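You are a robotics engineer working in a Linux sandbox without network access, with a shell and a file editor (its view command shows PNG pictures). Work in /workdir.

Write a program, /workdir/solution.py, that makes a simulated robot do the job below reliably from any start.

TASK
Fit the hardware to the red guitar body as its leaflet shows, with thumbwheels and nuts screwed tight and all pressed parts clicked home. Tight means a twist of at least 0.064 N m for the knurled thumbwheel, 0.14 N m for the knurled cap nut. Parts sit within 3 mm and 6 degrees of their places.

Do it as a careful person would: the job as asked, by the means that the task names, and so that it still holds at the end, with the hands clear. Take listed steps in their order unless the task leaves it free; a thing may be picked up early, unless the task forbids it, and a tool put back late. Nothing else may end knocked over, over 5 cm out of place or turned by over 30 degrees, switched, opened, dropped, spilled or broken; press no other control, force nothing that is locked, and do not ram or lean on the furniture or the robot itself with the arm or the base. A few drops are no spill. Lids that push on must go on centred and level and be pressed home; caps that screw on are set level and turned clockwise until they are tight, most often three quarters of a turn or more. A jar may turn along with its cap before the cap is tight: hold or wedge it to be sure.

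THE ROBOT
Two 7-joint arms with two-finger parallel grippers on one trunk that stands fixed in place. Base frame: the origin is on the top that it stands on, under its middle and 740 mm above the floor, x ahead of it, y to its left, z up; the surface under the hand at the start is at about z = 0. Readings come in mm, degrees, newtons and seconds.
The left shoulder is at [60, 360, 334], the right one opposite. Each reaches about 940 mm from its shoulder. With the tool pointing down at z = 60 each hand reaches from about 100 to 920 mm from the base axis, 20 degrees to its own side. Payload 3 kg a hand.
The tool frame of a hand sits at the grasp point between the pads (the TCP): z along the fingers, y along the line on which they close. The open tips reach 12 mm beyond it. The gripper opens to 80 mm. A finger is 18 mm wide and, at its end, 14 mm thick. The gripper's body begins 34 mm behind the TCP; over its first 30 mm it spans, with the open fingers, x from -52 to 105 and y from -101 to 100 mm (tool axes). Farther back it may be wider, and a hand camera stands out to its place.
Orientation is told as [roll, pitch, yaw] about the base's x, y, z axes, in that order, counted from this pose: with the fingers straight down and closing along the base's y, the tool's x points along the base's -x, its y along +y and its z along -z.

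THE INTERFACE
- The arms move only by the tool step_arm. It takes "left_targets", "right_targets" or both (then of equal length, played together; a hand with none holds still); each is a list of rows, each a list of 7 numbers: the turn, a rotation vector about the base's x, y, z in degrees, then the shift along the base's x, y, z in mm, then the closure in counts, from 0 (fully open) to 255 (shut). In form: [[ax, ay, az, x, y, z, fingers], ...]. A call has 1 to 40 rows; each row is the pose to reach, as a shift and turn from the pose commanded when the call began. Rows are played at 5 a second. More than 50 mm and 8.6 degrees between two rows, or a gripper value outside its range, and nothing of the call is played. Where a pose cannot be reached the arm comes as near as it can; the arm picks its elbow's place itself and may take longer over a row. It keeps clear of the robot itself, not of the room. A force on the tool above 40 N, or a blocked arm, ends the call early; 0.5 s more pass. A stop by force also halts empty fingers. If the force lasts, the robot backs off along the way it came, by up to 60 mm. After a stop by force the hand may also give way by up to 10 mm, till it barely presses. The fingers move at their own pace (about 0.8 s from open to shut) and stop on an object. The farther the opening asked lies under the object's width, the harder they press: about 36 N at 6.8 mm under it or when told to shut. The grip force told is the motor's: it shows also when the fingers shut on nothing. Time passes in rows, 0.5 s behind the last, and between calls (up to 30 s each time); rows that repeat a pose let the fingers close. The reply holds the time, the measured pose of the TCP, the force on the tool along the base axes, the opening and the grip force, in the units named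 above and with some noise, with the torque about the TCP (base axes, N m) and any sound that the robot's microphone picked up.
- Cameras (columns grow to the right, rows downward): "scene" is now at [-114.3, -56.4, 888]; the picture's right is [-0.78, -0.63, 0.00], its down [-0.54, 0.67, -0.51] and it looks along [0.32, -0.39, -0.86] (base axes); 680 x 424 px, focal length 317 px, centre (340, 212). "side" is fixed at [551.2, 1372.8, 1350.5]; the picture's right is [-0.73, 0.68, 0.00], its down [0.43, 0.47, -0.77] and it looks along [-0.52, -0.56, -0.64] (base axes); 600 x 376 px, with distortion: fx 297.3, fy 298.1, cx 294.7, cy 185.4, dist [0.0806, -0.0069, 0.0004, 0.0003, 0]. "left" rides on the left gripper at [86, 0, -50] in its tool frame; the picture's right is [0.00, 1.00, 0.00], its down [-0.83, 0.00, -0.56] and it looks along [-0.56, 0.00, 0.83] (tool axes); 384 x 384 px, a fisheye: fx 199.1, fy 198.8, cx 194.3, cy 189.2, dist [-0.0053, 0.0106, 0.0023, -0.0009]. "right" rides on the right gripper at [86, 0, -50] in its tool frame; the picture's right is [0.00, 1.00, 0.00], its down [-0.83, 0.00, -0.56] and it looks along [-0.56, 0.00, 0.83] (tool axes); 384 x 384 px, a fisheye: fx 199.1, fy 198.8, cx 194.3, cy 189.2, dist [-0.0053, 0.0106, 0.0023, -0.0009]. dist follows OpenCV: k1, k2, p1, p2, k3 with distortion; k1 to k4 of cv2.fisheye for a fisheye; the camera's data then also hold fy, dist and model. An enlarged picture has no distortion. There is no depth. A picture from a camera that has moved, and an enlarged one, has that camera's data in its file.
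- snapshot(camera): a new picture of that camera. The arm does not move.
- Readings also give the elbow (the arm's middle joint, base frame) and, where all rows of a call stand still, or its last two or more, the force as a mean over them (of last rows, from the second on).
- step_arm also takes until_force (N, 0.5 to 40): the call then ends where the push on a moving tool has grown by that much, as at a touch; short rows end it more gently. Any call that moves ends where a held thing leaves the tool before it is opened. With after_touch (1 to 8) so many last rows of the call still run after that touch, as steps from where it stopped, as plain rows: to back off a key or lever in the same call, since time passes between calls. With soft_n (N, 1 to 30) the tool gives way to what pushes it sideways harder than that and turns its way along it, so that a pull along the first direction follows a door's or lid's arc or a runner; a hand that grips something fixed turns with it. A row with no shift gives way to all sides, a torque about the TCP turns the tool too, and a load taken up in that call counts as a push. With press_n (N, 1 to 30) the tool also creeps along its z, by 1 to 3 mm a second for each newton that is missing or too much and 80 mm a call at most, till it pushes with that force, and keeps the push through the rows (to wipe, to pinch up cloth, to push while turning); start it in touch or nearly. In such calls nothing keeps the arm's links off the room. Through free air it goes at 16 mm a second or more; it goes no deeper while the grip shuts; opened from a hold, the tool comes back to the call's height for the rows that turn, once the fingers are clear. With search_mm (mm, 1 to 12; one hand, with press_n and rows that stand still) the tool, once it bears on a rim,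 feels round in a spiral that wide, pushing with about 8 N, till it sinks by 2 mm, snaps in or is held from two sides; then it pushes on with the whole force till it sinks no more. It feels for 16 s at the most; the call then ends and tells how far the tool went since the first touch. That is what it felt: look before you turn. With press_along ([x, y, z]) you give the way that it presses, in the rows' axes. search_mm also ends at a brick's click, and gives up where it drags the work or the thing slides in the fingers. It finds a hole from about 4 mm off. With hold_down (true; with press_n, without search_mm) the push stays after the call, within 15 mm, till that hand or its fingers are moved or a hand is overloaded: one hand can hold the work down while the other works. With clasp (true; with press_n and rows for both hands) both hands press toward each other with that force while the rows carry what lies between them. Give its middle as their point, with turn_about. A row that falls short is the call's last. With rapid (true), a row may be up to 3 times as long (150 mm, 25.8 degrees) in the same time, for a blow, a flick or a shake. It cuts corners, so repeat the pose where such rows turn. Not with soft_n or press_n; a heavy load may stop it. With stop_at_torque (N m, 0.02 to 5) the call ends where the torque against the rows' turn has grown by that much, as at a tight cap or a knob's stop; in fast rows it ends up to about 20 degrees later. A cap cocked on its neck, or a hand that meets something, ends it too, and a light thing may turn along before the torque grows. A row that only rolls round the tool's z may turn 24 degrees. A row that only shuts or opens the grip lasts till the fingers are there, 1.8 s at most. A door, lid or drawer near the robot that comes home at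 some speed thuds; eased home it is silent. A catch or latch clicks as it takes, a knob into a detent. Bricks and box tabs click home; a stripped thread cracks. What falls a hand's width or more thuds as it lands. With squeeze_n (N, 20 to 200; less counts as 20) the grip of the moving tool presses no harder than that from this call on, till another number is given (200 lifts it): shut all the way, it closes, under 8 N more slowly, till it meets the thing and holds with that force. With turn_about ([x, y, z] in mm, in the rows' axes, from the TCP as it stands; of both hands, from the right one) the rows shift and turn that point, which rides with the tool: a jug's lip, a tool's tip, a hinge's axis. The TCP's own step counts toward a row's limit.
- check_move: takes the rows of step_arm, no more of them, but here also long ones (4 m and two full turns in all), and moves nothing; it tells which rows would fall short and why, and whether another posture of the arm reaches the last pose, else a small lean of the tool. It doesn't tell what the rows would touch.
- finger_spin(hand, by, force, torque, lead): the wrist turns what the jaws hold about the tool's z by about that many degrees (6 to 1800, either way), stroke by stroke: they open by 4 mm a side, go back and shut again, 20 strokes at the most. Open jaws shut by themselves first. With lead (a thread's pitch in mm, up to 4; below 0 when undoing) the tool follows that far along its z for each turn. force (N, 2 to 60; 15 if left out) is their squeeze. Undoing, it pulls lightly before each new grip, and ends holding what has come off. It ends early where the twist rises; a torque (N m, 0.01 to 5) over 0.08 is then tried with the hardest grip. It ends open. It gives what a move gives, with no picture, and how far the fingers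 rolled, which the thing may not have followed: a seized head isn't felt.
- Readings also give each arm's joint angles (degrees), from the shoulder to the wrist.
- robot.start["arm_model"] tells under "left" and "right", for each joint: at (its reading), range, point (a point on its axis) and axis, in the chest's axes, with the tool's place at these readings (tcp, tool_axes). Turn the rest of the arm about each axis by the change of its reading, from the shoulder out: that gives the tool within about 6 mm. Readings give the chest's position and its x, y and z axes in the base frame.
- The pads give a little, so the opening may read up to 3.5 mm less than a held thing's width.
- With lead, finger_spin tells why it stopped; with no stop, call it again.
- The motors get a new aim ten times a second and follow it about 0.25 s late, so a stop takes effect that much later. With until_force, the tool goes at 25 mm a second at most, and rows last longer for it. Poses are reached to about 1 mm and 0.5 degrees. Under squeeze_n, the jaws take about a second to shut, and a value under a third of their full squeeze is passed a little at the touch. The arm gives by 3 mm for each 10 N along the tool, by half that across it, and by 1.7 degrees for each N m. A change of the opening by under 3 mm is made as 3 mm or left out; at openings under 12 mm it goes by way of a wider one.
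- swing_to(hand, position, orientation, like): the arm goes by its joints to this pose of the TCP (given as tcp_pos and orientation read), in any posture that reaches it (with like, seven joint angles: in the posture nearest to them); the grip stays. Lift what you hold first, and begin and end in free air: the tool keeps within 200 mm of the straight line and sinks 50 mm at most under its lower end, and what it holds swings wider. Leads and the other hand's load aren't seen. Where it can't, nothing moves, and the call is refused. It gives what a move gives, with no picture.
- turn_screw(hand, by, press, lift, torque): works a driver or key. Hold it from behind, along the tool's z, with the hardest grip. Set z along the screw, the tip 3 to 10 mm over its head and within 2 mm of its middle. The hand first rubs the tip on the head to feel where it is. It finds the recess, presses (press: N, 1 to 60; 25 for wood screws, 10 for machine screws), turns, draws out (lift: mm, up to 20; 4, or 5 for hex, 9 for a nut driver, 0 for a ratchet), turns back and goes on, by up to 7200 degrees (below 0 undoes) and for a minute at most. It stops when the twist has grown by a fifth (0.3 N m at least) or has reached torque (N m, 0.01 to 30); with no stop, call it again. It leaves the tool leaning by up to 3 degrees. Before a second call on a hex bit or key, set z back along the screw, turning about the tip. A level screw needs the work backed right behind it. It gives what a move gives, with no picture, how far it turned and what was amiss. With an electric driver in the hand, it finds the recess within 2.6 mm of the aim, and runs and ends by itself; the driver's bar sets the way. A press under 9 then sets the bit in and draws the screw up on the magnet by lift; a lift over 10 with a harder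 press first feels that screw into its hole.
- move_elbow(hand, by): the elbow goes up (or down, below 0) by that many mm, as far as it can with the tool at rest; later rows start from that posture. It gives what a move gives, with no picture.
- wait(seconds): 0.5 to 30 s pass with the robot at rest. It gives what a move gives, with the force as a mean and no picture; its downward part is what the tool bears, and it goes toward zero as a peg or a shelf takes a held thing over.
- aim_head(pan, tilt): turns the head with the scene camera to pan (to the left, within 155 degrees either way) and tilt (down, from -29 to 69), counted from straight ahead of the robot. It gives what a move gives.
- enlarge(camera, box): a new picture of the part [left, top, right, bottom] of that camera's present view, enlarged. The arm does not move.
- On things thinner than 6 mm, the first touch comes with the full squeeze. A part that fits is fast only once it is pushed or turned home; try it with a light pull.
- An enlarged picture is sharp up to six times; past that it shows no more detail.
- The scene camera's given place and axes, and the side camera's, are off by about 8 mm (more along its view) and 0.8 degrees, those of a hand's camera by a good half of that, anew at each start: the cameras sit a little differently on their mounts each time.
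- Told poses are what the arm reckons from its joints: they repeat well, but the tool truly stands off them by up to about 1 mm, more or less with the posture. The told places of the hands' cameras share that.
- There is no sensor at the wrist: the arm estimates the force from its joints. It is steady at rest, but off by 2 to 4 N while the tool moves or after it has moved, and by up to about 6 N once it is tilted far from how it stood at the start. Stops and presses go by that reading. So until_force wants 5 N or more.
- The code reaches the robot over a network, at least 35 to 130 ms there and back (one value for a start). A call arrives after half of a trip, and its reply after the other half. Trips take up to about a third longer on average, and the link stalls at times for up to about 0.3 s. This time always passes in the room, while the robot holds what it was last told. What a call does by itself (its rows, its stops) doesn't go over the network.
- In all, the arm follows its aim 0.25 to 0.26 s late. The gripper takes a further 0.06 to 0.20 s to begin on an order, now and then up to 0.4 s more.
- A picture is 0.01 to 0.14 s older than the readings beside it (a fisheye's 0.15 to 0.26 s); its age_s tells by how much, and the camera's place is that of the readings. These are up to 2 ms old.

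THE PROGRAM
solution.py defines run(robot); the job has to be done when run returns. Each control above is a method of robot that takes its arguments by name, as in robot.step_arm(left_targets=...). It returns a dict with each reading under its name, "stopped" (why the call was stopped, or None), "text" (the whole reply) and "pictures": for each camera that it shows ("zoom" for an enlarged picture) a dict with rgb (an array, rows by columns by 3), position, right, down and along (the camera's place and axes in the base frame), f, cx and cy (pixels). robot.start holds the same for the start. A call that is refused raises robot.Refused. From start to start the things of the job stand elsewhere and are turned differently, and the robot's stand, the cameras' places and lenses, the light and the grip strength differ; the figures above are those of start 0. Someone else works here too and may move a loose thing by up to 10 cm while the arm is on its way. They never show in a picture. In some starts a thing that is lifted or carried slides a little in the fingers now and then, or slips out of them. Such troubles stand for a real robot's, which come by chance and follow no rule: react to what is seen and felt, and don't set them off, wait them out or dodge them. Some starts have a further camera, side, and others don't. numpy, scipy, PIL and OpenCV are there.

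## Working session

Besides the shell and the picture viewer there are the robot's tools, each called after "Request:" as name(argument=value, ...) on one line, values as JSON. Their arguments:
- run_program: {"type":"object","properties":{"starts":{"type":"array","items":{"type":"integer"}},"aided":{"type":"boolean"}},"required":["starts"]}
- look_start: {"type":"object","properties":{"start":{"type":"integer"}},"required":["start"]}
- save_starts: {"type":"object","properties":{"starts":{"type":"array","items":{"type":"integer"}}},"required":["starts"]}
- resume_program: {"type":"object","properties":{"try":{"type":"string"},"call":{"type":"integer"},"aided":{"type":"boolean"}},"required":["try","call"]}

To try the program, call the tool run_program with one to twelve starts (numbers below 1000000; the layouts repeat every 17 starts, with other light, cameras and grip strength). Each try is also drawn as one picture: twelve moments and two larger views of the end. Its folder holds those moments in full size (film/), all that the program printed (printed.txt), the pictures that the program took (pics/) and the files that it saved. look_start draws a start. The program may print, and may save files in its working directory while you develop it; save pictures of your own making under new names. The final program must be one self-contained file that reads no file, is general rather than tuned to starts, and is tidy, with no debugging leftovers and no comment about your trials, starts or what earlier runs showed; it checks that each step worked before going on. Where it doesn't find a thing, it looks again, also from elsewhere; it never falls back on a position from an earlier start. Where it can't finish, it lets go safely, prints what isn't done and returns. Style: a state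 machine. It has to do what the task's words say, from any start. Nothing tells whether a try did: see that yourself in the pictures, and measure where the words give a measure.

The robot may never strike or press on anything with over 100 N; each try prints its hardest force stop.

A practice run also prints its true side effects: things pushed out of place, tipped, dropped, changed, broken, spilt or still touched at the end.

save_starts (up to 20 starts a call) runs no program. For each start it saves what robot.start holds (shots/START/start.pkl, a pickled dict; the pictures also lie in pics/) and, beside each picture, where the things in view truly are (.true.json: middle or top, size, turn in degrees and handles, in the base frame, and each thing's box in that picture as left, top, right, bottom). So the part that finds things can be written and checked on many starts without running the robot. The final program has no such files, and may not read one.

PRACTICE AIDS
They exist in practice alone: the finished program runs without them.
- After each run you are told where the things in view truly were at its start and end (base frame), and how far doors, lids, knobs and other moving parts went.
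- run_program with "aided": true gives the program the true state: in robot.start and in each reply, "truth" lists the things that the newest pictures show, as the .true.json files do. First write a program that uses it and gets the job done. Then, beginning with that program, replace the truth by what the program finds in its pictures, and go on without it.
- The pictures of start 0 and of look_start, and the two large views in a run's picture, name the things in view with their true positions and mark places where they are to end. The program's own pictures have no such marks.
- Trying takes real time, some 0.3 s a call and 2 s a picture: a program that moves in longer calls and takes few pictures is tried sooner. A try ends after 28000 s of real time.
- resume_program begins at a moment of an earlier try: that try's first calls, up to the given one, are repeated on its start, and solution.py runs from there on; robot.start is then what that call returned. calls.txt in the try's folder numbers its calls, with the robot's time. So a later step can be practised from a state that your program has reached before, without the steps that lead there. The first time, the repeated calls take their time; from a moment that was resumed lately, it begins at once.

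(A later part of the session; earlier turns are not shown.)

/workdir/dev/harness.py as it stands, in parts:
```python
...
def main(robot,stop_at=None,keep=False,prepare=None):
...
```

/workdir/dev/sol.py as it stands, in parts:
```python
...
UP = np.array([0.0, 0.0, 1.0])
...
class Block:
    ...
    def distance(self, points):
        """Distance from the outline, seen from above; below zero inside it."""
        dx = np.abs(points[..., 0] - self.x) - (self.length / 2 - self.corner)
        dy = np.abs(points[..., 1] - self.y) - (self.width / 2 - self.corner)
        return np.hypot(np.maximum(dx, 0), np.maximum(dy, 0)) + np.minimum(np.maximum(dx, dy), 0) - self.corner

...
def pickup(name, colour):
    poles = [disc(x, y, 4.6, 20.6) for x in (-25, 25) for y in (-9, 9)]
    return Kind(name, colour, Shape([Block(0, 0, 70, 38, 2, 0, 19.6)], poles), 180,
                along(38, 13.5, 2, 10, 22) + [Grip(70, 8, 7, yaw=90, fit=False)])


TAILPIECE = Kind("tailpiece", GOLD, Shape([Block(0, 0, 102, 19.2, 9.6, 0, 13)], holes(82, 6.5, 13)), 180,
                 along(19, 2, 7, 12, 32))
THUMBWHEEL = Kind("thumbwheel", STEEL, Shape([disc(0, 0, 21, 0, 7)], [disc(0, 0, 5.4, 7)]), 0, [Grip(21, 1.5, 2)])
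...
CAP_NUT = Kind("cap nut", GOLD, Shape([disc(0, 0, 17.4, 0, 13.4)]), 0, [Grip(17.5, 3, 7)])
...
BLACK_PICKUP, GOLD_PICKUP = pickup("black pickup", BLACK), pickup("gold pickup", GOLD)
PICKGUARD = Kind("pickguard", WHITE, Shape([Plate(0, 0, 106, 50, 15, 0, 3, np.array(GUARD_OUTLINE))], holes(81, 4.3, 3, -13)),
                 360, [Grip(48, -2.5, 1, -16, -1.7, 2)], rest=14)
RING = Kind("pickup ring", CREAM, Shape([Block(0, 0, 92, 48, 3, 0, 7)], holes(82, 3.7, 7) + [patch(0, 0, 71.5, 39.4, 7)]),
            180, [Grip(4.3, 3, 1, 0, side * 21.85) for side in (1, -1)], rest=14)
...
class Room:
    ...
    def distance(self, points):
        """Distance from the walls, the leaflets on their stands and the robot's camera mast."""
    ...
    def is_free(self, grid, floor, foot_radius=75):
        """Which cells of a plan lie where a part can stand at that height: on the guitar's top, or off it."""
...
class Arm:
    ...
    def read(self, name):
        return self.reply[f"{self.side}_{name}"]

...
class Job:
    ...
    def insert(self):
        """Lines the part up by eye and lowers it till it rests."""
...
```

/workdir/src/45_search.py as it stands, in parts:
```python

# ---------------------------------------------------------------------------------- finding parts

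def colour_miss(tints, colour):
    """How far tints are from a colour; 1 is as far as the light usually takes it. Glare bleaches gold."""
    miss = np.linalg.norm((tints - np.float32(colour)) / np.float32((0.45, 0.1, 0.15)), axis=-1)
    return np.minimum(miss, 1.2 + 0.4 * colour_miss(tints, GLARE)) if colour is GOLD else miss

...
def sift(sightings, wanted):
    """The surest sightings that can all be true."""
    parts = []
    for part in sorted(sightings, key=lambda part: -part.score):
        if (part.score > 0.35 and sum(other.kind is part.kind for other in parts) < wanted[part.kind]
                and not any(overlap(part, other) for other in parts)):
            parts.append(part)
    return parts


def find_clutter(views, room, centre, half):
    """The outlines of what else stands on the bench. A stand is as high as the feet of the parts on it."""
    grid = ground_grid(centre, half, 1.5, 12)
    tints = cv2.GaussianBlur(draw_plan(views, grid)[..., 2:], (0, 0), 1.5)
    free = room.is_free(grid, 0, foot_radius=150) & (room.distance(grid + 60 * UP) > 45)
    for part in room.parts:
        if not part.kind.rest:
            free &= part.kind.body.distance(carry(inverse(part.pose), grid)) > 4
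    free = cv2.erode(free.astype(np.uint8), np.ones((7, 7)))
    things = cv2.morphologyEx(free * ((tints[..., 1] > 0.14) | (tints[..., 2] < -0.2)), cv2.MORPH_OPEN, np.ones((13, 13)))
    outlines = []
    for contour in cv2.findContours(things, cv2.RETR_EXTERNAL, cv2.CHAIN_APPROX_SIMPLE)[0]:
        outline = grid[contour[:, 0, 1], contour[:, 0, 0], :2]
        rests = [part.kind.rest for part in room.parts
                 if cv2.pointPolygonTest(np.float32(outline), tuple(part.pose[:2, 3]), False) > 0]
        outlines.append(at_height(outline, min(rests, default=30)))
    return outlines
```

```bash
cd /workdir && cat src/70_job.py; cat dev/harness.py dev/tap.py dev/build.py; cat solution.py
```

```text
# ---------------------------------------------------------------------------------- the job

State = Enum("State", "START FIND_GUITAR SURVEY CHOOSE LOCATE SEEK NUDGE PICK SET_DOWN CARRY INSERT SCREW SNAP "
                      "RELEASE PRESS CHECK RECOVER FINISH DONE")


class Job:
    """The state machine. Each state is the method of its name and returns the next state."""

    PATIENCE = 10        # setbacks that a seat may cost

    def __init__(self, robot):
        self.room, self.seats = Room(), leaflet()
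        self.arms = right, left = Arm(robot, "right", self.room), Arm(robot, "left", self.room)
        right.other, left.other = left, right
        self.arm = right
        self.random = np.random.default_rng(0)
        self.surveys = self.idle_setbacks = 0
        self.seat = self.part = self.grasp = None
        self.held = None             # the part's pose in the tool frame, while it is in the hand
        self.first_sight = None      # that pose as the hand's camera saw it right after the grip
        self.place = None            # the seat's pose as the part is turned to go in, in the guitar's frame
        self.guitar = None           # the guitar's pose as it was last seen from close above the seat
        self.lookout = None          # where to seek a part that is not where it was

    def run(self):
        state = State.START
        while state is not State.DONE:
            try:
                state = getattr(self, state.name.lower())()
            except Setback as setback:
                print(f"{state.name}{f' of the {self.part.kind.name}' if self.part else ''}: {setback}")
                if self.seat:
                    self.seat.setbacks += 1
                else:
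                    self.idle_setbacks += 1
                hopeless = self.idle_setbacks > self.PATIENCE or (self.seat and self.seat.setbacks > 2 * self.PATIENCE)
                state = State.DONE if state is State.FINISH else State.FINISH if hopeless else State.RECOVER

    # -- finding things

    def start(self):
        """Takes the left hand up and out of the way."""
        left = self.arms[1]
        T = left.tool
        T[0, 3], T[2, 3] = min(T[0, 3], 400), 420
        left.move(T)
        self.park(left)
        return State.FIND_GUITAR

    def find_guitar(self):
        for x, y, z in ((400, -300, 380), (380, -80, 420), (340, -420, 450), (400, 150, 420)):
            if self.arm.go(pose(x, y, z, pitch=24) @ FINGERS_DOWN):
                view = self.arm.look((x - 20, y, GUITAR_TOP), 450)
                rough = spot_guitar(view)
                if rough is not None:
                    self.room.guitar, _, _ = fit_guitar([view], GUITAR_CAVITIES, rough, self.arm.error)
                    self.calibrate(self.arm, [view])
                    return State.SURVEY
        raise Setback("the guitar is not in sight")

    def survey(self):
        """Looks over the whole bench for the parts that are still to be fitted."""
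        self.take_up(self.arms[0])
        shift = np.array([(0, 0), (-60, 80), (45, 130)][self.surveys % 3])
        self.surveys += 1
        views = self.look_over(self.viewpoints() + (*shift, 0))
        centre, half = carry(self.room.guitar, np.array([-35.0, 110, 0])), (400, 565)
        self.take_stock(views, centre, half)
        self.room.clutter = find_clutter(views, self.room, centre, half)
        return State.CHOOSE

    def seek(self):
        """Looks from several sides round the place where a part was."""
        self.take_up(self.arms[0])
        points = self.viewpoints()
        distances = np.linalg.norm(points[:, :2] - self.lookout[:2], axis=1)
        views = self.look_over([(*self.lookout[:2], 0), *points[np.argsort(distances)[:3]]])
        self.take_stock(views, self.lookout, 150)
        return State.CHOOSE

    def choose(self):
        """Takes the next seat of the leaflet, and the part for it that is easiest to get."""
        self.seat = self.part = None
        missing = {seat.kind for seat in self.seats if not seat.part}
        self.seat = next((seat for seat in self.seats if not seat.part and seat.setbacks <= self.PATIENCE
                          and seat.needs not in missing), None)
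        if not self.seat:
            return State.FINISH
        parts = [part for part in self.room.parts if part.kind is self.seat.kind and not part.fitted]
        if not parts:
            self.seat.setbacks += 4
            return State.SURVEY
        options = [(choose_grasp(self.arms, self.room, part, self.random), part) for part in parts]
        self.grasp, self.part = min(options, key=lambda option: option[0].cost if option[0] else np.inf)
        if not self.grasp:
            self.seat.setbacks += 3
            raise Setback("the hand cannot get at it")
        return State.LOCATE

    def locate(self):
        """Goes above the part and finds exactly where it lies."""
        arm, part, kind = self.grasp.arm, self.part, self.part.kind
        self.take_up(arm)
        arm.travel(self.grasp.posture)
        arm.set_gap(self.grasp.gap)
        views = [self.look_at_bench(carry(part.pose, kind.body.top * UP), kind.radius + 16)]
        steps = np.arange(-6, 6.1, 0.8)
        turns = np.arange(-6, 6.1, 1.5) if kind.symmetry else [0]
        T = best_pose(views, kind.shape, part.pose @ offsets(x=steps, y=steps, yaw=turns))
        T = fit_shape(views, kind.shape, T, T, (2, 2, 0, 0, 0, 3 * bool(kind.symmetry)))
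        if agreement(views[0], kind.shape, T) < 0.4:
            print(f"The {kind.name} is not where it was.")
            self.seat.setbacks += 1
            self.room.parts.remove(part)
            self.lookout = part.pose[:3, 3]
            return State.SEEK
        arm.glide(raised(T @ self.grasp.tool, 35))
        views.append(self.look_at_bench(carry(T, kind.body.top * UP), kind.radius + 10))
        part.pose = fit_shape(views, kind.shape, T, T, (2, 2, 0.7, 0, 0, 3 * bool(kind.symmetry)))
        if agreement(views[1], kind.shape, part.pose) < 0.3:
            raise Setback("it does not look right from close by")
        return State.PICK if self.grasp.push is None else State.NUDGE

    # -- moving parts

    def nudge(self):
        """Pushes the part out of its corner."""
        arm, part = self.arm, self.part
        self.reach_down()
        shift = pose(*part.pose[:3, :3] @ self.grasp.push)
        start = arm.tool
        arm.move(shift @ start, pace=5, until_force=12)
        self.lookout = part.pose[:3, 3] + arm.tool[:3, 3] - start[:3, 3]
        arm.glide(pose(*-2 * unit(shift[:3, 3]), 0) @ arm.tool)
        arm.rise(HOVER)
        self.seat.setbacks += 1
        return State.SEEK

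    def pick(self):
        arm, part, grasp = self.arm, self.part, self.grasp
        self.reach_down()
        arm.set_gap(0)
        if not self.is_holding():
            raise Setback(f"the fingers shut to {arm.read('finger_gap')} mm")
        self.held = self.first_sight = gripped(part, grasp, arm.tool)
        self.first_sight, _ = self.see_held()
        arm.load = carry(self.held, np.vstack([at_height(part.kind.body.outline(25)[0], z) for z in (0, part.kind.height)]))
        arm.rise(max(HOVER, arm.tool[2, 3] + 45))
        return State.CARRY if grasp.square else State.SET_DOWN

    def set_down(self):
        """Puts the part in a roomy place, from where it can be taken squarely."""
        arm, part = self.arm, self.part
        posture, spot = choose_spot(arm, self.arms[0], self.room, part, self.held, self.grasp.gap)
        if spot is None:
            raise Setback("there is no free place for it")
        arm.travel(posture)
        self.follow_slide()
        arm.glide(raised(spot @ inverse(self.held), 8))
        arm.move(raised(spot @ inverse(self.held), -1.5), pace=1.5, until_force=8)
        self.let_go(self.grasp.gap)
        part.pose = spot
        arm.rise(HOVER)
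        self.seat.setbacks += 1
        return State.CHOOSE

    def carry(self):
        """Brings the part above its seat, turned so that the hand has the most room there."""
        arm, seat = self.arm, self.seat
        places = seat.pose @ offsets(yaw=seat.kind.turns(15))
        tools = self.room.guitar @ raised(places, seat.catch) @ inverse(self.held)
        relief = Relief(self.room, (self.room.guitar @ seat.pose)[:3, 3], self.part)
        costs = crowding(relief.clearance(raised(tools, 1), self.grasp.grip.width + 4))
        _, posture, self.place = cheapest(arm, list(zip(costs, tools, places)))
        if posture is None:
            raise Setback("the arm does not reach its seat")
        arm.travel(posture)
        self.guitar = self.room.guitar
        return State.INSERT

    # -- fitting parts

    def insert(self):
        """Lines the part up by eye and lowers it till it rests."""
        arm, seat = self.arm, self.seat
        arm.ease(raised(self.seated_tool(), seat.entry + 12), within=0.6)
        self.follow_slide()
        self.see_guitar()
        seated = self.seated_tool()
        arm.ease(raised(seated, seat.entry + 3), pace=10)
        arm.snapped = False
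        arm.move(raised(seated, max(-3, GUITAR_TOP + 12.7 - seated[2, 3])), pace=1.5, until_force=9)
        highest = seat.catch + min(2.5, (seat.entry - seat.catch) / 2)
        if self.height() > highest:
            arm.press(12, rows=5, search_mm=4)
        if self.height() > highest or not self.is_holding():
            raise Setback(f"it sticks {self.height():.1f} mm above its seat")
        return State.SCREW if seat.torque else State.SNAP if seat.press and seat.kind is not RING else State.RELEASE

    def snap(self):
        """Pushes the held part home."""
        for force in (12, 20, 27):
            if not self.arm.snapped:
                self.arm.press(force)
        return State.RELEASE

    def screw(self):
        """Spins the wheel or nut down its thread till it is tight, keeping the hand on the thread's axis."""
        arm, seat, gap = self.arm, self.seat, self.grasp.grip.width + 8
        if self.held is not None:
            self.let_go(gap)
        axis = self.guitar @ seat.pose
        for _ in range(12):
            tool = pose(*axis[:3, 3] + (self.grasp.grip.tips + 13.5) * UP, yaw=heading(arm.tool @ FINGERS_DOWN)) @ FINGERS_DOWN
            if arm.kinematics.room_to_limits(arm.joints)[()] < 2.5:
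                arm.rise(HOVER)
                _, posture, tool = cheapest(arm, [(0, T, T) for T in tool @ offsets(yaw=range(0, 360, 30))])
                arm.travel(posture)
                arm.ease(raised(tool, 22))
            arm.ease(tool, pace=8, within=0.35)
            stopped = arm.call("finger_spin", hand=arm.side, by=540, force=30, torque=seat.torque, lead=0.8)
            arm.set_gap(gap)
            if "twist" in (stopped or ""):
                return State.CHECK
        raise Setback("it does not get tight")

    def release(self):
        self.let_go(max(12.5, self.grasp.grip.width + 4))
        return State.PRESS if self.seat.press and not self.arm.snapped else State.CHECK

    def press(self):
        """Presses the part home from above with the fingertips."""
        arm, seat = self.arm, self.seat
        x, y, yaw, gap = seat.press
        arm.rise(HOVER)
        arm.set_gap(gap)
        spot = self.guitar @ self.place @ pose(x, y, seat.kind.height + 12, yaw=yaw)
        tools = spot @ offsets(yaw=range(0, 360, 180 if gap else 30)) @ FINGERS_DOWN
        _, posture, tool = cheapest(arm, [(0, T, T) for T in tools])
        if posture is None:
            raise Setback("the arm does not reach its seat")
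        arm.travel(posture)
        arm.ease(raised(tool, 9))
        arm.move(raised(tool, -3), pace=1.5, until_force=9)
        for force in (14, 22, 30):
            if not arm.snapped:
                arm.press(force)
        arm.relax()
        if not arm.snapped:
            raise Setback("it does not snap home")
        return State.CHECK

    def check(self):
        """Looks whether the part sits in its place."""
        arm, seat, kind = self.arm, self.seat, self.seat.kind
        arm.rise(arm.tool[2, 3] + 35)
        arm.set_gap(70)
        self.part.pose, self.part.fitted = self.room.guitar @ self.place, True
        self.see_guitar()
        seated = self.guitar @ self.place
        view = arm.look(carry(seated, kind.height / 2 * UP), kind.radius + 10)
        shape = Assembly([(kind.shape, self.place)], [])
        T = best_pose([view], shape, self.guitar @ offsets(z=np.arange(-4, 8.1, 0.5)))
        T = fit_shape([view], shape, T, seated, (0.3, 0.3, 3, 1, 1, bool(kind.symmetry)))
        high, sure = (inverse(seated) @ T @ self.place)[2, 3], agreement(view, shape, T)
        print(f"Step {seat.step}: the {kind.name} is fitted ({high:+.1f} mm, {sure:.2f}).")
        seat.part = self.part
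        arm.rise(HOVER)
        return State.CHOOSE

    # -- getting out of trouble

    def recover(self):
        """Gets the hand clear after a setback, and goes on from what it then holds."""
        arm = self.arm
        if self.room.guitar is None or not arm.calibrated:
            return State.START if arm is self.arms[0] else State.CHOOSE
        if self.held is not None and self.is_holding():
            arm.rise(HOVER)
            return State.CARRY if self.grasp.square and self.seat.setbacks % 3 and self.seat.setbacks <= self.PATIENCE else State.SET_DOWN
        lost, self.lookout = self.held is not None, arm.tool[:3, 3]
        self.let_go(max(self.grasp.gap if self.grasp else 0, arm.read("finger_gap")))
        arm.rise(HOVER)
        if lost:
            self.room.parts.remove(self.part)
        return State.SEEK if self.part else State.CHOOSE if self.surveys else State.SURVEY

    def finish(self):
        undone = [seat.kind.name for seat in self.seats if not seat.part]
        print("Not done: " + ", ".join(undone) if undone else "All the hardware is fitted.")
        self.arm.rise(HOVER)
        self.park(self.arm)
        return State.DONE

    # -- what the states share

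    def park(self, arm):
        places = ((220, 660, 400, 60),) if arm.side == "left" else ((330, -400, 720, 0), (300, -330, 600, 0))
        if not arm.go(*(pose(*place) @ FINGERS_DOWN for place in places)):
            raise Setback(f"the {arm.side} arm cannot be parked")

    def take_up(self, arm):
        """Goes on with this arm, with the other one out of its way."""
        if arm is not self.arm:
            self.park(self.arm)
            self.arm = arm
        if not arm.calibrated:
            self.calibrate(arm, [])

    def calibrate(self, arm, views):
        """Finds the error of a hand's camera on the guitar; the first arm also fixes the guitar's pose."""
        guitar, known = self.room.guitar, arm.other.calibrated
        for x, y, z, yaw, pitch in ((0, 0, 220, 0, 10), (0, 30, 140, -80, 0), (0, -60, 140, 80, 0), (0, 0, 200, 150, 10),
                                    (0, 0, 200, -150, 10), (0, 60, 110, 0, 0), (-20, -60, 110, 0, 0)):
            if arm.go(guitar @ pose(x, y, z, yaw=yaw, pitch=pitch) @ FINGERS_DOWN):
                views.append(arm.look(carry(guitar, np.array([-10.0, y, 0])), 0.8 * z))
        filled = [seat.pose[:3, 3] for seat in self.seats if seat.part]
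        cavities = [cavity for cavity in GUITAR_CAVITIES if all(cavity.distance(point) > 0 for point in filled)]
        if len(views) < 2 or not cavities:
            raise Setback(f"the {arm.side} camera does not see enough of the guitar")
        guitar, error, share = fit_guitar(views, cavities, guitar, arm.error, known)
        if share < 0.5:
            raise Setback(f"the {arm.side} camera does not make out the guitar's cavities")
        self.room.guitar, arm.error, arm.calibrated = guitar, error, True

    def viewpoints(self):
        """Points of the bench round the guitar, row by row in a zigzag."""
        columns = (290, 150, -10, -175, -330)
        points = np.array([(x, y, -GUITAR_TOP) for row, y in enumerate((-370, -220, -60, 100, 265, 440))
                           for x in columns[::1 if row % 2 else -1] if abs(x) > 100 or abs(y) > 150])
        points = carry(self.room.guitar, points)
        from_feet = np.linalg.norm(points[:, None, :2] - self.room.arm_feet, axis=2).min(1)
        return points[(self.room.distance(points + 100 * UP) > -15) & (from_feet > 100)]

    def look_over(self, points):
        self.arm.set_gap(80)
        return [self.look_at_bench(point, 140) for point in points if self.arm.face(point, 380)]

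    def look_at_bench(self, point, half):
        view = self.arm.look(point, half)
        view.cover(carry(self.room.guitar, at_height(GUITAR_OUTLINE, 0)))
        return view

    def take_stock(self, views, centre, half):
        """Renews what is known of the loose parts in a rectangle of the bench."""
        wanted = Counter(seat.kind for seat in self.seats if not seat.part)
        beyond = [part for part in self.room.parts
                  if not part.fitted and (np.abs(part.pose[:2, 3] - centre[:2]) > np.subtract(half, 30)).any()]
        sightings = find_parts(views, self.room, centre, half, wanted)
        self.room.parts = [part for part in self.room.parts if part.fitted] + sift(sightings + beyond, wanted)

    def reach_down(self):
        """Lowers the hand to the chosen grasp."""
        arm, T = self.arm, self.part.pose.copy()
        T[2, 3] = round(T[2, 3] / 7) * 7 if T[2, 3] < 18 else T[2, 3]
        tool = T @ self.grasp.tool
        arm.ease(raised(tool, 30), within=0.35)
        arm.move(tool, pace=10, until_force=10)
        arm.settle()
        if np.linalg.norm(arm.tool[:3, 3] - tool[:3, 3]) > 2:
            raise Setback("the hand did not get down to it")

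    def is_holding(self):
        width = self.grasp.grip.width
        return max(1.2, width - 4.5) < self.arm.read("finger_gap") < width + 2.5

    def see_held(self):
        """The part's pose in the hand as the camera sees it, and how sure that is."""
        kind = self.part.kind
        view = self.arm.look(carry(self.arm.tool @ self.first_sight, kind.height / 2 * UP), kind.radius + 6)
        T = fit_shape([view], kind.shape, view.tool @ self.first_sight, view.tool,
                      (1, 0.4, 1, 0.5, 2, bool(kind.symmetry)), (2, 1.2, 0.7, 0.4))
        return inverse(view.tool) @ T, agreement(view, kind.shape, T)

    def follow_slide(self):
        """Takes account of how the part has slid in the fingers."""
        if not self.is_holding():
            raise Setback("it has slipped out of the fingers")
        sight, sure = self.see_held()
        slide = sight @ inverse(self.first_sight)
        if np.linalg.norm(sight[:3, 3] - self.first_sight[:3, 3]) > 0.8 or lean(slide) > 1.5:
            self.held, self.first_sight = slide @ self.held, sight

    def see_guitar(self):
        """Finds the guitar anew round the seat, as this posture's camera sees it."""
        guitar = self.room.guitar
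        view = self.arm.look((guitar @ self.place)[:3, 3], 75)
        fitted = [(part.kind.shape, inverse(guitar) @ part.pose) for part in self.room.parts if part.fitted]
        in_hand = [] if self.held is None else [(self.part.kind.shape, inverse(guitar) @ view.tool @ self.held)]
        scene = Assembly([(Shape(GUITAR_FIXTURES.blocks[:-4], GUITAR_CAVITIES), np.eye(4)), *fitted], in_hand)
        self.guitar = fit_shape([view], scene, guitar, guitar @ self.place, (1, 1, 0.7, 0.1, 0.1, 0.2))

    def seated_tool(self):
        return self.guitar @ self.place @ inverse(self.held)

    def height(self):
        """How high the held part is above its seat."""
        return self.arm.tool[2, 3] - self.seated_tool()[2, 3]

    def let_go(self, gap):
        self.arm.relax()
        self.arm.set_gap(gap)
        self.held, self.arm.load = None, np.zeros((0, 3))


def gripped(part, grasp, tool):
    """A part's pose in the tool frame once the fingers have centred it and turned it along their pads."""
    held = inverse(tool) @ part.pose
    grip = grasp.grip
    middle = carry(held, np.array([grip.x, grip.y, grip.tips]))
    if part.kind.symmetry:
        across = (held @ pose(yaw=grip.yaw))[:3, 1]
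        skew = np.degrees(np.cross(across, (0, np.sign(across[1]), 0)))
        held = pose(*middle) @ twist((0, 0, 0, *skew)) @ pose(*-middle) @ held
    return pose(y=-middle[1]) @ held


def run(robot):
    Job(robot).run()
# runs the job with logging
import sys,traceback,time,os,re,pickle
sys.path.insert(0,'/workdir/dev')
os.environ.setdefault('OMP_NUM_THREADS','1')
import sol
from sol import *
from tap import Tap
from pfit import draw
cv2.setNumThreads(1)
np.set_printoptions(suppress=True,linewidth=200,precision=2)
N=int(re.search(r'start(\d+)',os.getcwd()).group(1)) if 'start' in os.getcwd() else -1
def vec(T): return np.r_[T[:3,3],Rotation.from_matrix(T[:3,:3]).as_rotvec(degrees=True)]
class Stop(Exception): pass
def main(robot,stop_at=None,keep=False,prepare=None):
    so=sys.stdout; sys.stdout=open('log.txt','w',buffering=1); t0=time.time(); tap=Tap(robot,keep); job=Job(tap); cur=['']
    fit0=sol.fit_shape
    def fit(views,shape,start,frame,spread,*a):
        T=fit0(views,shape,start,frame,spread,*a)
        if cur[0] not in('SURVEY','SEEK'):
            who=sys._getframe(1).f_code.co_name; v=views[-1]
            print('      #%d %s d'%(tap.n,who),vec(inverse(frame)@T@inverse(start)@frame),'%.2f'%agreement(v,shape,T))
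            cv2.imwrite('o%04d_%s.jpg'%(tap.n,who),draw(v,shape,T))
        return T
    sol.fit_shape=fit
    for st in State:
        if st.name=='DONE': continue
        def wrap(st=st,f=getattr(job,st.name.lower())):
            cur[0]=tap.tag=st.name
            if st.name==stop_at: raise Stop
            tap.f.write('== %s\n'%st.name); x=''
            if st.name=='LOCATE': g=job.grasp; x='%s at %s %s c%d %s tilt%d q%s'%(job.part.kind.name,job.part.pose[:3,3].round(),g.arm.side,g.cost,'square' if g.square else 'relay' if g.push is None else 'push%s'%g.push.round(),180-lean(g.tool),g.posture.round())
            if st.name in('SNAP','SCREW','RELEASE') and job.held is not None: x='h%.1f snapped=%s'%(job.height(),job.arm.snapped)
            print('  [%d %.0fs cpu%.0f] %s %s'%(tap.n,tap.last['clock'],time.process_time(),st.name,x))
            if st.name in('CHOOSE','SURVEY','SEEK'):
                try: pickle.dump(dict(room=job.room,seats=job.seats,errors=[a.error for a in job.arms],cal=[a.calibrated for a in job.arms],side=job.arm.side,surveys=job.surveys,lookout=job.lookout,state=st.name),open('s%04d.pkl'%tap.n,'wb'))
                except Exception as e: print('no pickle',e)
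            r=f()
            if st.name in('SURVEY','SEEK'): print('   stock:',' '.join('%s(%d,%d,%d)%.2f'%(p.kind.name.split()[-1][:5],*p.pose[:3,3].round(),p.score) for p in job.room.parts if not p.fitted))
            return r
        setattr(job,st.name.lower(),wrap)
    try:
        if prepare: prepare(job)
        job.run()
    except Stop: pass
    except Exception: traceback.print_exc(file=sys.stdout)
    if keep: tap.save(G=job.room.guitar,error=job.arms[0].error)
    sys.stdout=so
    print('done %d/20, setbacks %d, %.0f s, real %.0f, cpu %.0f'%(sum(bool(s.part) for s in job.seats),sum(s.setbacks for s in job.seats),tap.last['clock'],time.time()-t0,time.process_time()))
# wraps the robot: logs calls, keeps every picture with the truth beside it
import pickle,time,re,numpy as np
def short(v):
    if isinstance(v,list) and v and isinstance(v[0],list): return '%dx%s'%(len(v),np.round(v[-1],1).tolist())
    return str(np.round(v,1).tolist()) if isinstance(v,(list,float)) else str(v)
class Tap:
    def __init__(s,robot,keep=True):
        s.r=robot; s.start=robot.start; s.Refused=robot.Refused; s.log=[]; s.tag=''; s.last=robot.start; s.f=open('tap.txt','w',buffering=1); s.n=0; s.keep=keep
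    def __getattr__(s,name):
        f=getattr(s.r,name)
        def call(**k):
            a=' '.join('%s=%s'%(x.replace('_targets',''),short(y)) for x,y in k.items() if x not in('position','orientation','hand'))
            side=k.get('hand') or k.get('camera') or ('left' if 'left_targets' in k else 'right')
            try: r=f(**k)
            except s.r.Refused as e: s.f.write('   REFUSED %s %s: %s\n'%(name,a,e)); raise
            s.n+=1
            if 'clock' in r and 'right_tcp_pos' in r:
                s.last=r; txt=' / '.join(l for l in r['text'].split('\n') if not re.match(r'(left|right)[_ ]|chest|clock|head pan|stops so far',l))
                s.f.write('%d %.0fs %s %s -> %s F%s gap%s q%s %s\n'%(s.n,r['clock'],name,a,r[side+'_tcp_pos'],r[side+'_ft_force'],r[side+'_finger_gap'],np.round(r[side+'_joint angles']).astype(int).tolist(),re.sub(r'; the commanded.*| \((right|left) hand\)','',txt)[:240]))
            else: s.f.write('%d %s %s %s\n'%(s.n,name,a,r['text'][:300].replace('\n',' / ') if name=='check_move' else ''))
            if name in('enlarge','snapshot') and s.keep:
                s.log.append(dict(tag=s.tag,side=k['camera'],pic=list(r['pictures'].values())[0],truth=r.get('truth'),st={a:b for a,b in s.last.items() if a not in('pictures','arm_model','truth')}))
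            return r
        return call
    def save(s,**extra): pickle.dump(dict(log=s.log,**extra),open('D.pkl','wb'))
import glob
open('/workdir/dev/sol.py','w').write(''.join(open(f).read() for f in sorted(glob.glob('/workdir/src/*.py'))))
import sys; sys.path.insert(0,'/workdir/dev')
from harness import *
def run(robot): main(robot, stop_at='CHOOSE', keep=True)
```

```bash
cd /workdir && python3 - <<'E'
import re
p='src/45_search.py'; s=open(p).read()
s=s.replace("""        if (part.score > 0.35 and sum""","""        if (part.score > LEAST_SCORE.get(part.kind, 0.45) and sum""")
s=s.replace("""# ---------------------------------------------------------------------------------- finding parts
""","""# ---------------------------------------------------------------------------------- finding parts

# Plain shapes match more easily by chance; glare dulls the edges of the gold pickup.
LEAST_SCORE = {TAILPIECE: 0.7, THUMBWHEEL: 0.7, CAP_NUT: 0.62, PICKGUARD: 0.8, RING: 0.65, GOLD_PICKUP: 0.37}

""")
s=s.replace("""        outline = grid[contour[:, 0, 1], contour[:, 0, 0], :2]
""","""        columns, rows = cv2.convexHull(contour)[:, 0].T
        outline = grid[rows, columns, :2]
""")
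s=s.replace("""    free = room.is_free(grid, 0, foot_radius=150) & (room.distance(grid + 60 * UP) > 45)
""","""    free = room.is_free(grid, 0, foot_radius=150) & (room.distance(grid + 60 * UP) > 45) & (grid[..., 0] > 0)
""")
open(p,'w').write(s)
open('solution.py','w').write("""import sys; sys.path.insert(0,'/workdir/dev')
from harness import *
def run(robot): main(robot)
""")
E
python3 dev/build.py; cat dev/t13.py; cat dev/t6.py; cat dev/par.sh
```

```text
import sys,time; sys.path.insert(0,'/workdir/dev')
from dat import *
from truthparts import *
cv2.setNumThreads(1)
W=Counter(s.kind for s in leaflet())
def setup(n):
    run=glob.glob('runs/02[12]_start%d/D.pkl'%(102+n))[0].split('/')[1]; D=load(run); G=D['G']; vs=[d['v'] for d in D['log'] if d['tag']=='SURVEY']
    room=Room(); room.guitar=G; room.arm_feet=[(60,360),(60,-360)]
    for v in vs: v.cover(carry(G,at_height(GUITAR_OUTLINE,0)))
    return vs,room,G
if __name__=='__main__':
  for n in map(int,sys.argv[1:]):
    vs,room,G=setup(n); t0=time.time(); c,h=carry(G,np.array([-35.0,110,0])),(400,565)
    F=find_parts(vs,room,c,h,W); TP=true_parts(n); room.parts=S=sift(F,W); print(n,len(vs),'views %.0fs'%(time.time()-t0),len(S))
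    room.clutter=find_clutter(vs,room,c,h); pickle.dump(room,open('dev/rooms/%d.pkl'%n,'wb'))
    for k,c in W.items():
        def mark(p):
            m=[q for q in TP if apart(q.pose,p.pose)<8]; s='+' if p in S else ''
            if any(q.kind is k for q in m):
                q=[q for q in m if q.kind is k][0]; dy=(heading(p.pose)-heading(q.pose)+k.symmetry/2)%k.symmetry-k.symmetry/2 if k.symmetry else 0
                return s+'%.2f*'%p.score+('!%.1f,%.0f'%(apart(q.pose,p.pose),dy) if apart(q.pose,p.pose)>2.5 or abs(dy)>4 else '')
            return s+'%.2f(%s)'%(p.score,m[0].kind.name.split()[-1][:5] if m else '%d,%d'%tuple(p.pose[:2,3]))
        L=[p for p in F if p.kind is k]; A=[p for p in S if p.kind is k]; B=[p for p in L if p not in S and not any(overlap(p,q) for q in S)]
        txt=' '.join(mark(p) for p in A+B[:2])
        if len(A)<c or A[-1].score<.55 or (B and A[-1].score-B[0].score<.25) or '!' in txt: print('   %-14s'%k.name,txt)
import sys,time; sys.path.insert(0,"/workdir/dev")
from dat import *
from fake import *
from truthparts import *
np.set_printoptions(precision=0)
for n in map(int,sys.argv[1:]):
    if TRUTH[n] is None: continue
    r=Fake(n); room,R,L=arms(r); room.guitar=TRUTH[n]['G']; room.parts=true_parts(n); rng=np.random.default_rng(0); t0=time.time()
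    def put(A,T): q=A.plan(T@FINGERS_DOWN)[0]; A.swing(q)
    put(L,pose(220,660,400,yaw=60)); put(R,pose(330,-400,720)); out=[]
    for p in room.parts:
        g=choose_grasp((R,L),room,p,rng); nm=p.kind.name.split()[-1]; xy='(%d,%d)'%tuple(p.pose[:2,3])
        if g is None: out.append('NONE %s %s'%(nm,xy))
        elif not g.square or g.cost>300: out.append('%s%s %s%s c%d t%d cl%.1f'%(nm,xy,g.arm.side[0],'' if g.square else '-push%d'%np.linalg.norm(g.push) if g.push is not None else '-relay',g.cost,180-lean(g.tool),Relief(room,p.pose[:3,3],p).clearance((p.pose@g.tool)[None],g.gap)[0]))
    print(n,'%.0fs'%(time.time()-t0),'; '.join(out),flush=True)
#!/bin/bash
# runs a script over all layouts on two cores
export OMP_NUM_THREADS=1 OPENBLAS_NUM_THREADS=1
python3 $1 0 1 2 3 4 5 6 7 8 > /tmp/o1 2>&1 & python3 $1 9 10 11 12 13 14 15 16 > /tmp/o2 2>&1; wait; cat /tmp/o1 /tmp/o2
```

Request:
run_program(starts=[0,3,5,7])

```text
start 0: the program ran to its end; ended at 2590 s after 1647 calls; force stops 3, the hardest at 49 N; side effects: none; picture: runs/023_start0/film.png
truly, at the start (base frame, mm): gold pickup middle [143.0, -46.0, 10.0], turned 72.0 degrees; black pickup middle [213.0, -177.0, 10.0], turned 136.0 degrees; preamp battery middle [189.0, -374.0, 9.0], turned 98.0 degrees; guitar bridge middle [194.0, -528.0, 8.0], turned 47.0 degrees; gold tailpiece middle [151.0, -675.0, 7.0], turned 139.0 degrees; cream pickup ring middle [408.0, -82.0, 18.0], turned -81.0 degrees; cream pickup ring middle [421.0, -164.0, 18.0], turned -81.0 degrees; white pickguard middle [509.0, -106.0, 16.0], turned -81.0 degrees; four-pot control panel middle [287.0, -892.0, 15.0], turned 169.0 degrees; black control knob middle [226.0, -633.0, 9.0], turned -38.0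 degrees; black control knob middle [291.0, -691.0, 9.0], turned 130.0 degrees; black control knob middle [517.0, -830.0, 9.0], turned -83.0 degrees; toggle switch middle [410.0, -766.0, 19.0], turned -3.0 degrees; orange switch cap middle [466.0, -819.0, 31.0], turned -91.0 degrees; gold output jack middle [233.0, -723.0, 13.0], turned 173.0 degrees; knurled thumbwheel middle [295.0, -751.0, 4.0], turned 135.0 degrees
truly, at the end (base frame, mm): gold pickup middle [380.0, -409.0, 48.0], turned 90.0 degrees; black pickup middle [380.0, -498.0, 48.0], turned -90.0 degrees; preamp battery middle [182.0, -373.0, 9.0], turned 88.0 degrees; guitar bridge middle [380.0, -541.0, 68.0], turned -90.0 degrees; gold tailpiece middle [380.0, -587.0, 57.0], turned 91.0 degrees; cream pickup ring middle [380.0, -409.0, 54.0], turned -90.0 degrees; cream pickup ring middle [380.0, -497.0, 54.0], turned -90.0 degrees; white pickguard middle [509.0, -106.0, 16.0], turned -81.0 degrees; four-pot control panel middle [289.0, -563.0, 53.0], turned -90.0 degrees; black control knob middle [289.0, -506.0, 65.0], turned -155.0 degrees; black control knob middle [289.0, -544.0, 65.0], turned 179.0 degrees; black control knob middle [289.0, -620.0, 65.0], turned 144.0 degrees; black control knob middle [289.0, -582.0, 65.0], turned -8.0 degrees; toggle switch middle [468.0, -350.0, 54.0], turned 87.0 degrees; orange switch cap middle [468.0, -350.0, 70.0], turned -27.0 degrees; gold output jack middle [338.0, -640.0, 48.0], turned 163.0 degrees
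done 18/20, setbacks 16, 2590 s, real 2487, cpu 121

start 3: the program ran to its end; ended at 2455 s after 1706 calls; force stops 4, the hardest at 42 N; side effects: none; picture: runs/023_start3/film.png
truly, at the start (base frame, mm): gold pickup middle [246.0, 20.0, 10.0], turned -166.0 degrees; black pickup middle [201.0, -203.0, 10.0], turned -35.0 degrees; preamp battery middle [184.0, -397.0, 9.0], turned -84.0 degrees; guitar bridge middle [266.0, -704.0, 8.0], turned -83.0 degrees; gold tailpiece middle [156.0, -602.0, 7.0], turned -12.0 degrees; cream pickup ring middle [363.0, 16.0, 18.0], turned -77.0 degrees; cream pickup ring middle [382.0, -66.0, 18.0], turned -77.0 degrees; white pickguard middle [466.0, -2.0, 16.0], turned -77.0 degrees; four-pot control panel middle [320.0, -760.0, 15.0], turned 0.0 degrees; black control knob middle [549.0, -700.0, 9.0], turned -26.0 degrees; black control knob middle [343.0, -806.0, 9.0], turned 12.0 degrees; toggle switch middle [532.0, -632.0, 19.0], turned 19.0 degrees; gold output jack middle [361.0, -605.0, 13.0], turned 59.0 degrees; knurled thumbwheel middle [408.0, -629.0, 4.0], turned -126.0 degrees; knurled cap nut middle [437.0, -179.0, 8.0], turned 83.0 degrees; knurled cap nut middle [572.0, 1.0, 8.0], turned 77.0 degrees
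truly, at the end (base frame, mm): gold pickup middle [381.0, -310.0, 48.0], turned 90.0 degrees; black pickup middle [381.0, -398.0, 48.0], turned 90.0 degrees; preamp battery middle [175.0, -390.0, 9.0], turned -95.0 degrees; guitar bridge middle [266.0, -704.0, 8.0], turned -83.0 degrees; gold tailpiece middle [381.0, -487.0, 57.0], turned -90.0 degrees; cream pickup ring middle [380.0, -309.0, 54.0], turned 90.0 degrees; cream pickup ring middle [380.0, -397.0, 54.0], turned -90.0 degrees; white pickguard middle [466.0, -2.0, 16.0], turned -77.0 degrees; four-pot control panel middle [288.0, -463.0, 52.0], turned -90.0 degrees; black control knob middle [288.0, -520.0, 64.0], turned -11.0 degrees; black control knob middle [288.0, -444.0, 64.0], turned -171.0 degrees; black control knob middle [288.0, -406.0, 64.0], turned -108.0 degrees; toggle switch middle [468.0, -250.0, 54.0], turned -56.0 degrees; gold output jack middle [338.0, -540.0, 49.0], turned 109.0 degrees; knurled thumbwheel middle [417.0, -441.0, 57.0], turned -118.0 degrees; knurled cap nut middle [339.0, -487.0, 70.0], turned 45.0 degrees
done 16/20, setbacks 31, 2455 s, real 2452, cpu 153

start 5: the program ran to its end; ended at 2416 s after 1752 calls; force stops 1, the hardest at 64 N; side effects: none; picture: runs/023_start5/film.png
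truly, at the start (base frame, mm): gold pickup middle [153.0, 92.0, 10.0], turned -156.0 degrees; black pickup middle [403.0, 199.0, 10.0], turned -14.0 degrees; preamp battery middle [177.0, -64.0, 9.0], turned 112.0 degrees; guitar bridge middle [213.0, -434.0, 8.0], turned 180.0 degrees; gold tailpiece middle [186.0, -603.0, 7.0], turned 102.0 degrees; cream pickup ring middle [345.0, 48.0, 18.0], turned -99.0 degrees; cream pickup ring middle [332.0, -35.0, 18.0], turned -99.0 degrees; white pickguard middle [434.0, -7.0, 16.0], turned -99.0 degrees; four-pot control panel middle [298.0, -666.0, 15.0], turned 5.0 degrees; black control knob middle [505.0, -578.0, 9.0], turned 64.0 degrees; black control knob middle [255.0, -477.0, 9.0], turned -66.0 degrees; black control knob middle [346.0, -564.0, 9.0], turned -165.0 degrees; black control knob middle [313.0, -519.0, 9.0], turned -145.0 degrees; toggle switch middle [599.0, -600.0, 19.0], turned -151.0 degrees; gold output jack middle [537.0, -682.0, 13.0], turned -108.0 degrees; knurled thumbwheel middle [521.0, -536.0, 4.0], turned 100.0 degrees
truly, at the end (base frame, mm): gold pickup middle [380.0, -208.0, 48.0], turned 90.0 degrees; black pickup middle [381.0, -298.0, 48.0], turned 90.0 degrees; preamp battery middle [302.0, -219.0, 43.0], turned -90.0 degrees; guitar bridge middle [213.0, -434.0, 8.0], turned 180.0 degrees; gold tailpiece middle [380.0, -387.0, 57.0], turned 90.0 degrees; cream pickup ring middle [380.0, -297.0, 54.0], turned -90.0 degrees; cream pickup ring middle [380.0, -209.0, 54.0], turned 90.0 degrees; white pickguard middle [452.0, -12.0, 15.0], turned -63.0 degrees; four-pot control panel middle [288.0, -363.0, 52.0], turned -90.0 degrees; black control knob middle [288.0, -420.0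, 64.0], turned -116.0 degrees; black control knob middle [288.0, -306.0, 64.0], turned 173.0 degrees; black control knob middle [288.0, -382.0, 64.0], turned 46.0 degrees; black control knob middle [288.0, -344.0, 64.0], turned 21.0 degrees; toggle switch middle [468.0, -150.0, 54.0], turned -75.0 degrees; gold output jack middle [338.0, -440.0, 49.0], turned -157.0 degrees; knurled thumbwheel middle [417.0, -341.0, 57.0], turned 107.0 degrees
done 16/20, setbacks 37, 2416 s, real 2397, cpu 204

start 7: the program ran to its end; ended at 855 s after 508 calls; force stops 5, the hardest at 40 N; side effects: none; picture: runs/023_start7/film.png
truly, at the start (base frame, mm): gold pickup middle [192.0, 50.0, 10.0], turned -114.0 degrees; black pickup middle [166.0, -208.0, 10.0], turned -50.0 degrees; preamp battery middle [306.0, -136.0, 9.0], turned 23.0 degrees; guitar bridge middle [197.0, -422.0, 8.0], turned -22.0 degrees; gold tailpiece middle [126.0, -620.0, 7.0], turned -163.0 degrees; cream pickup ring middle [446.0, 28.0, 18.0], turned -110.0 degrees; cream pickup ring middle [417.0, -51.0, 18.0], turned -110.0 degrees; white pickguard middle [523.0, -42.0, 16.0], turned -110.0 degrees; four-pot control panel middle [315.0, -748.0, 15.0], turned 3.0 degrees; black control knob middle [327.0, -582.0, 9.0], turned -94.0 degrees; black control knob middle [463.0, -575.0, 9.0], turned 75.0 degrees; toggle switch middle [678.0, -762.0, 19.0], turned 127.0 degrees; gold output jack middle [367.0, -644.0, 13.0], turned -80.0 degrees; knurled thumbwheel middle [184.0, -776.0, 4.0], turned -46.0 degrees; knurled cap nut middle [635.0, 2.0, 8.0], turned 4.0 degrees; knurled cap nut middle [509.0, -165.0, 8.0], turned 38.0 degrees
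truly, at the end (base frame, mm): gold pickup middle [192.0, 50.0, 10.0], turned -114.0 degrees; black pickup middle [166.0, -208.0, 10.0], turned -50.0 degrees; preamp battery middle [306.0, -136.0, 9.0], turned 23.0 degrees; guitar bridge middle [193.0, -397.0, 8.0], turned -35.0 degrees; gold tailpiece middle [380.0, -487.0, 57.0], turned 90.0 degrees; cream pickup ring middle [446.0, 28.0, 18.0], turned -110.0 degrees; cream pickup ring middle [417.0, -51.0, 18.0], turned -110.0 degrees; white pickguard middle [523.0, -42.0, 16.0], turned -110.0 degrees; four-pot control panel middle [315.0, -748.0, 15.0], turned 3.0 degrees; knurled cap nut middle [635.0, 2.0, 8.0], turned 4.0 degrees; knurled cap nut middle [509.0, -165.0, 8.0], turned 38.0 degrees; switch holder middle [462.0, -688.0, 11.0], turned -87.0 degrees; bass tuner middle [280.0, 645.0, 25.0], turned -90.0 degrees; bass tuner middle [280.0, 709.0, 25.0], turned -90.0 degrees; bass tuner middle [280.0, 773.0, 25.0], turned -90.0 degrees; brass baseplate middle [235.0, 478.0, 23.0], turned -90.0 degrees
done 3/20, setbacks 23, 854 s, real 796, cpu 43
```

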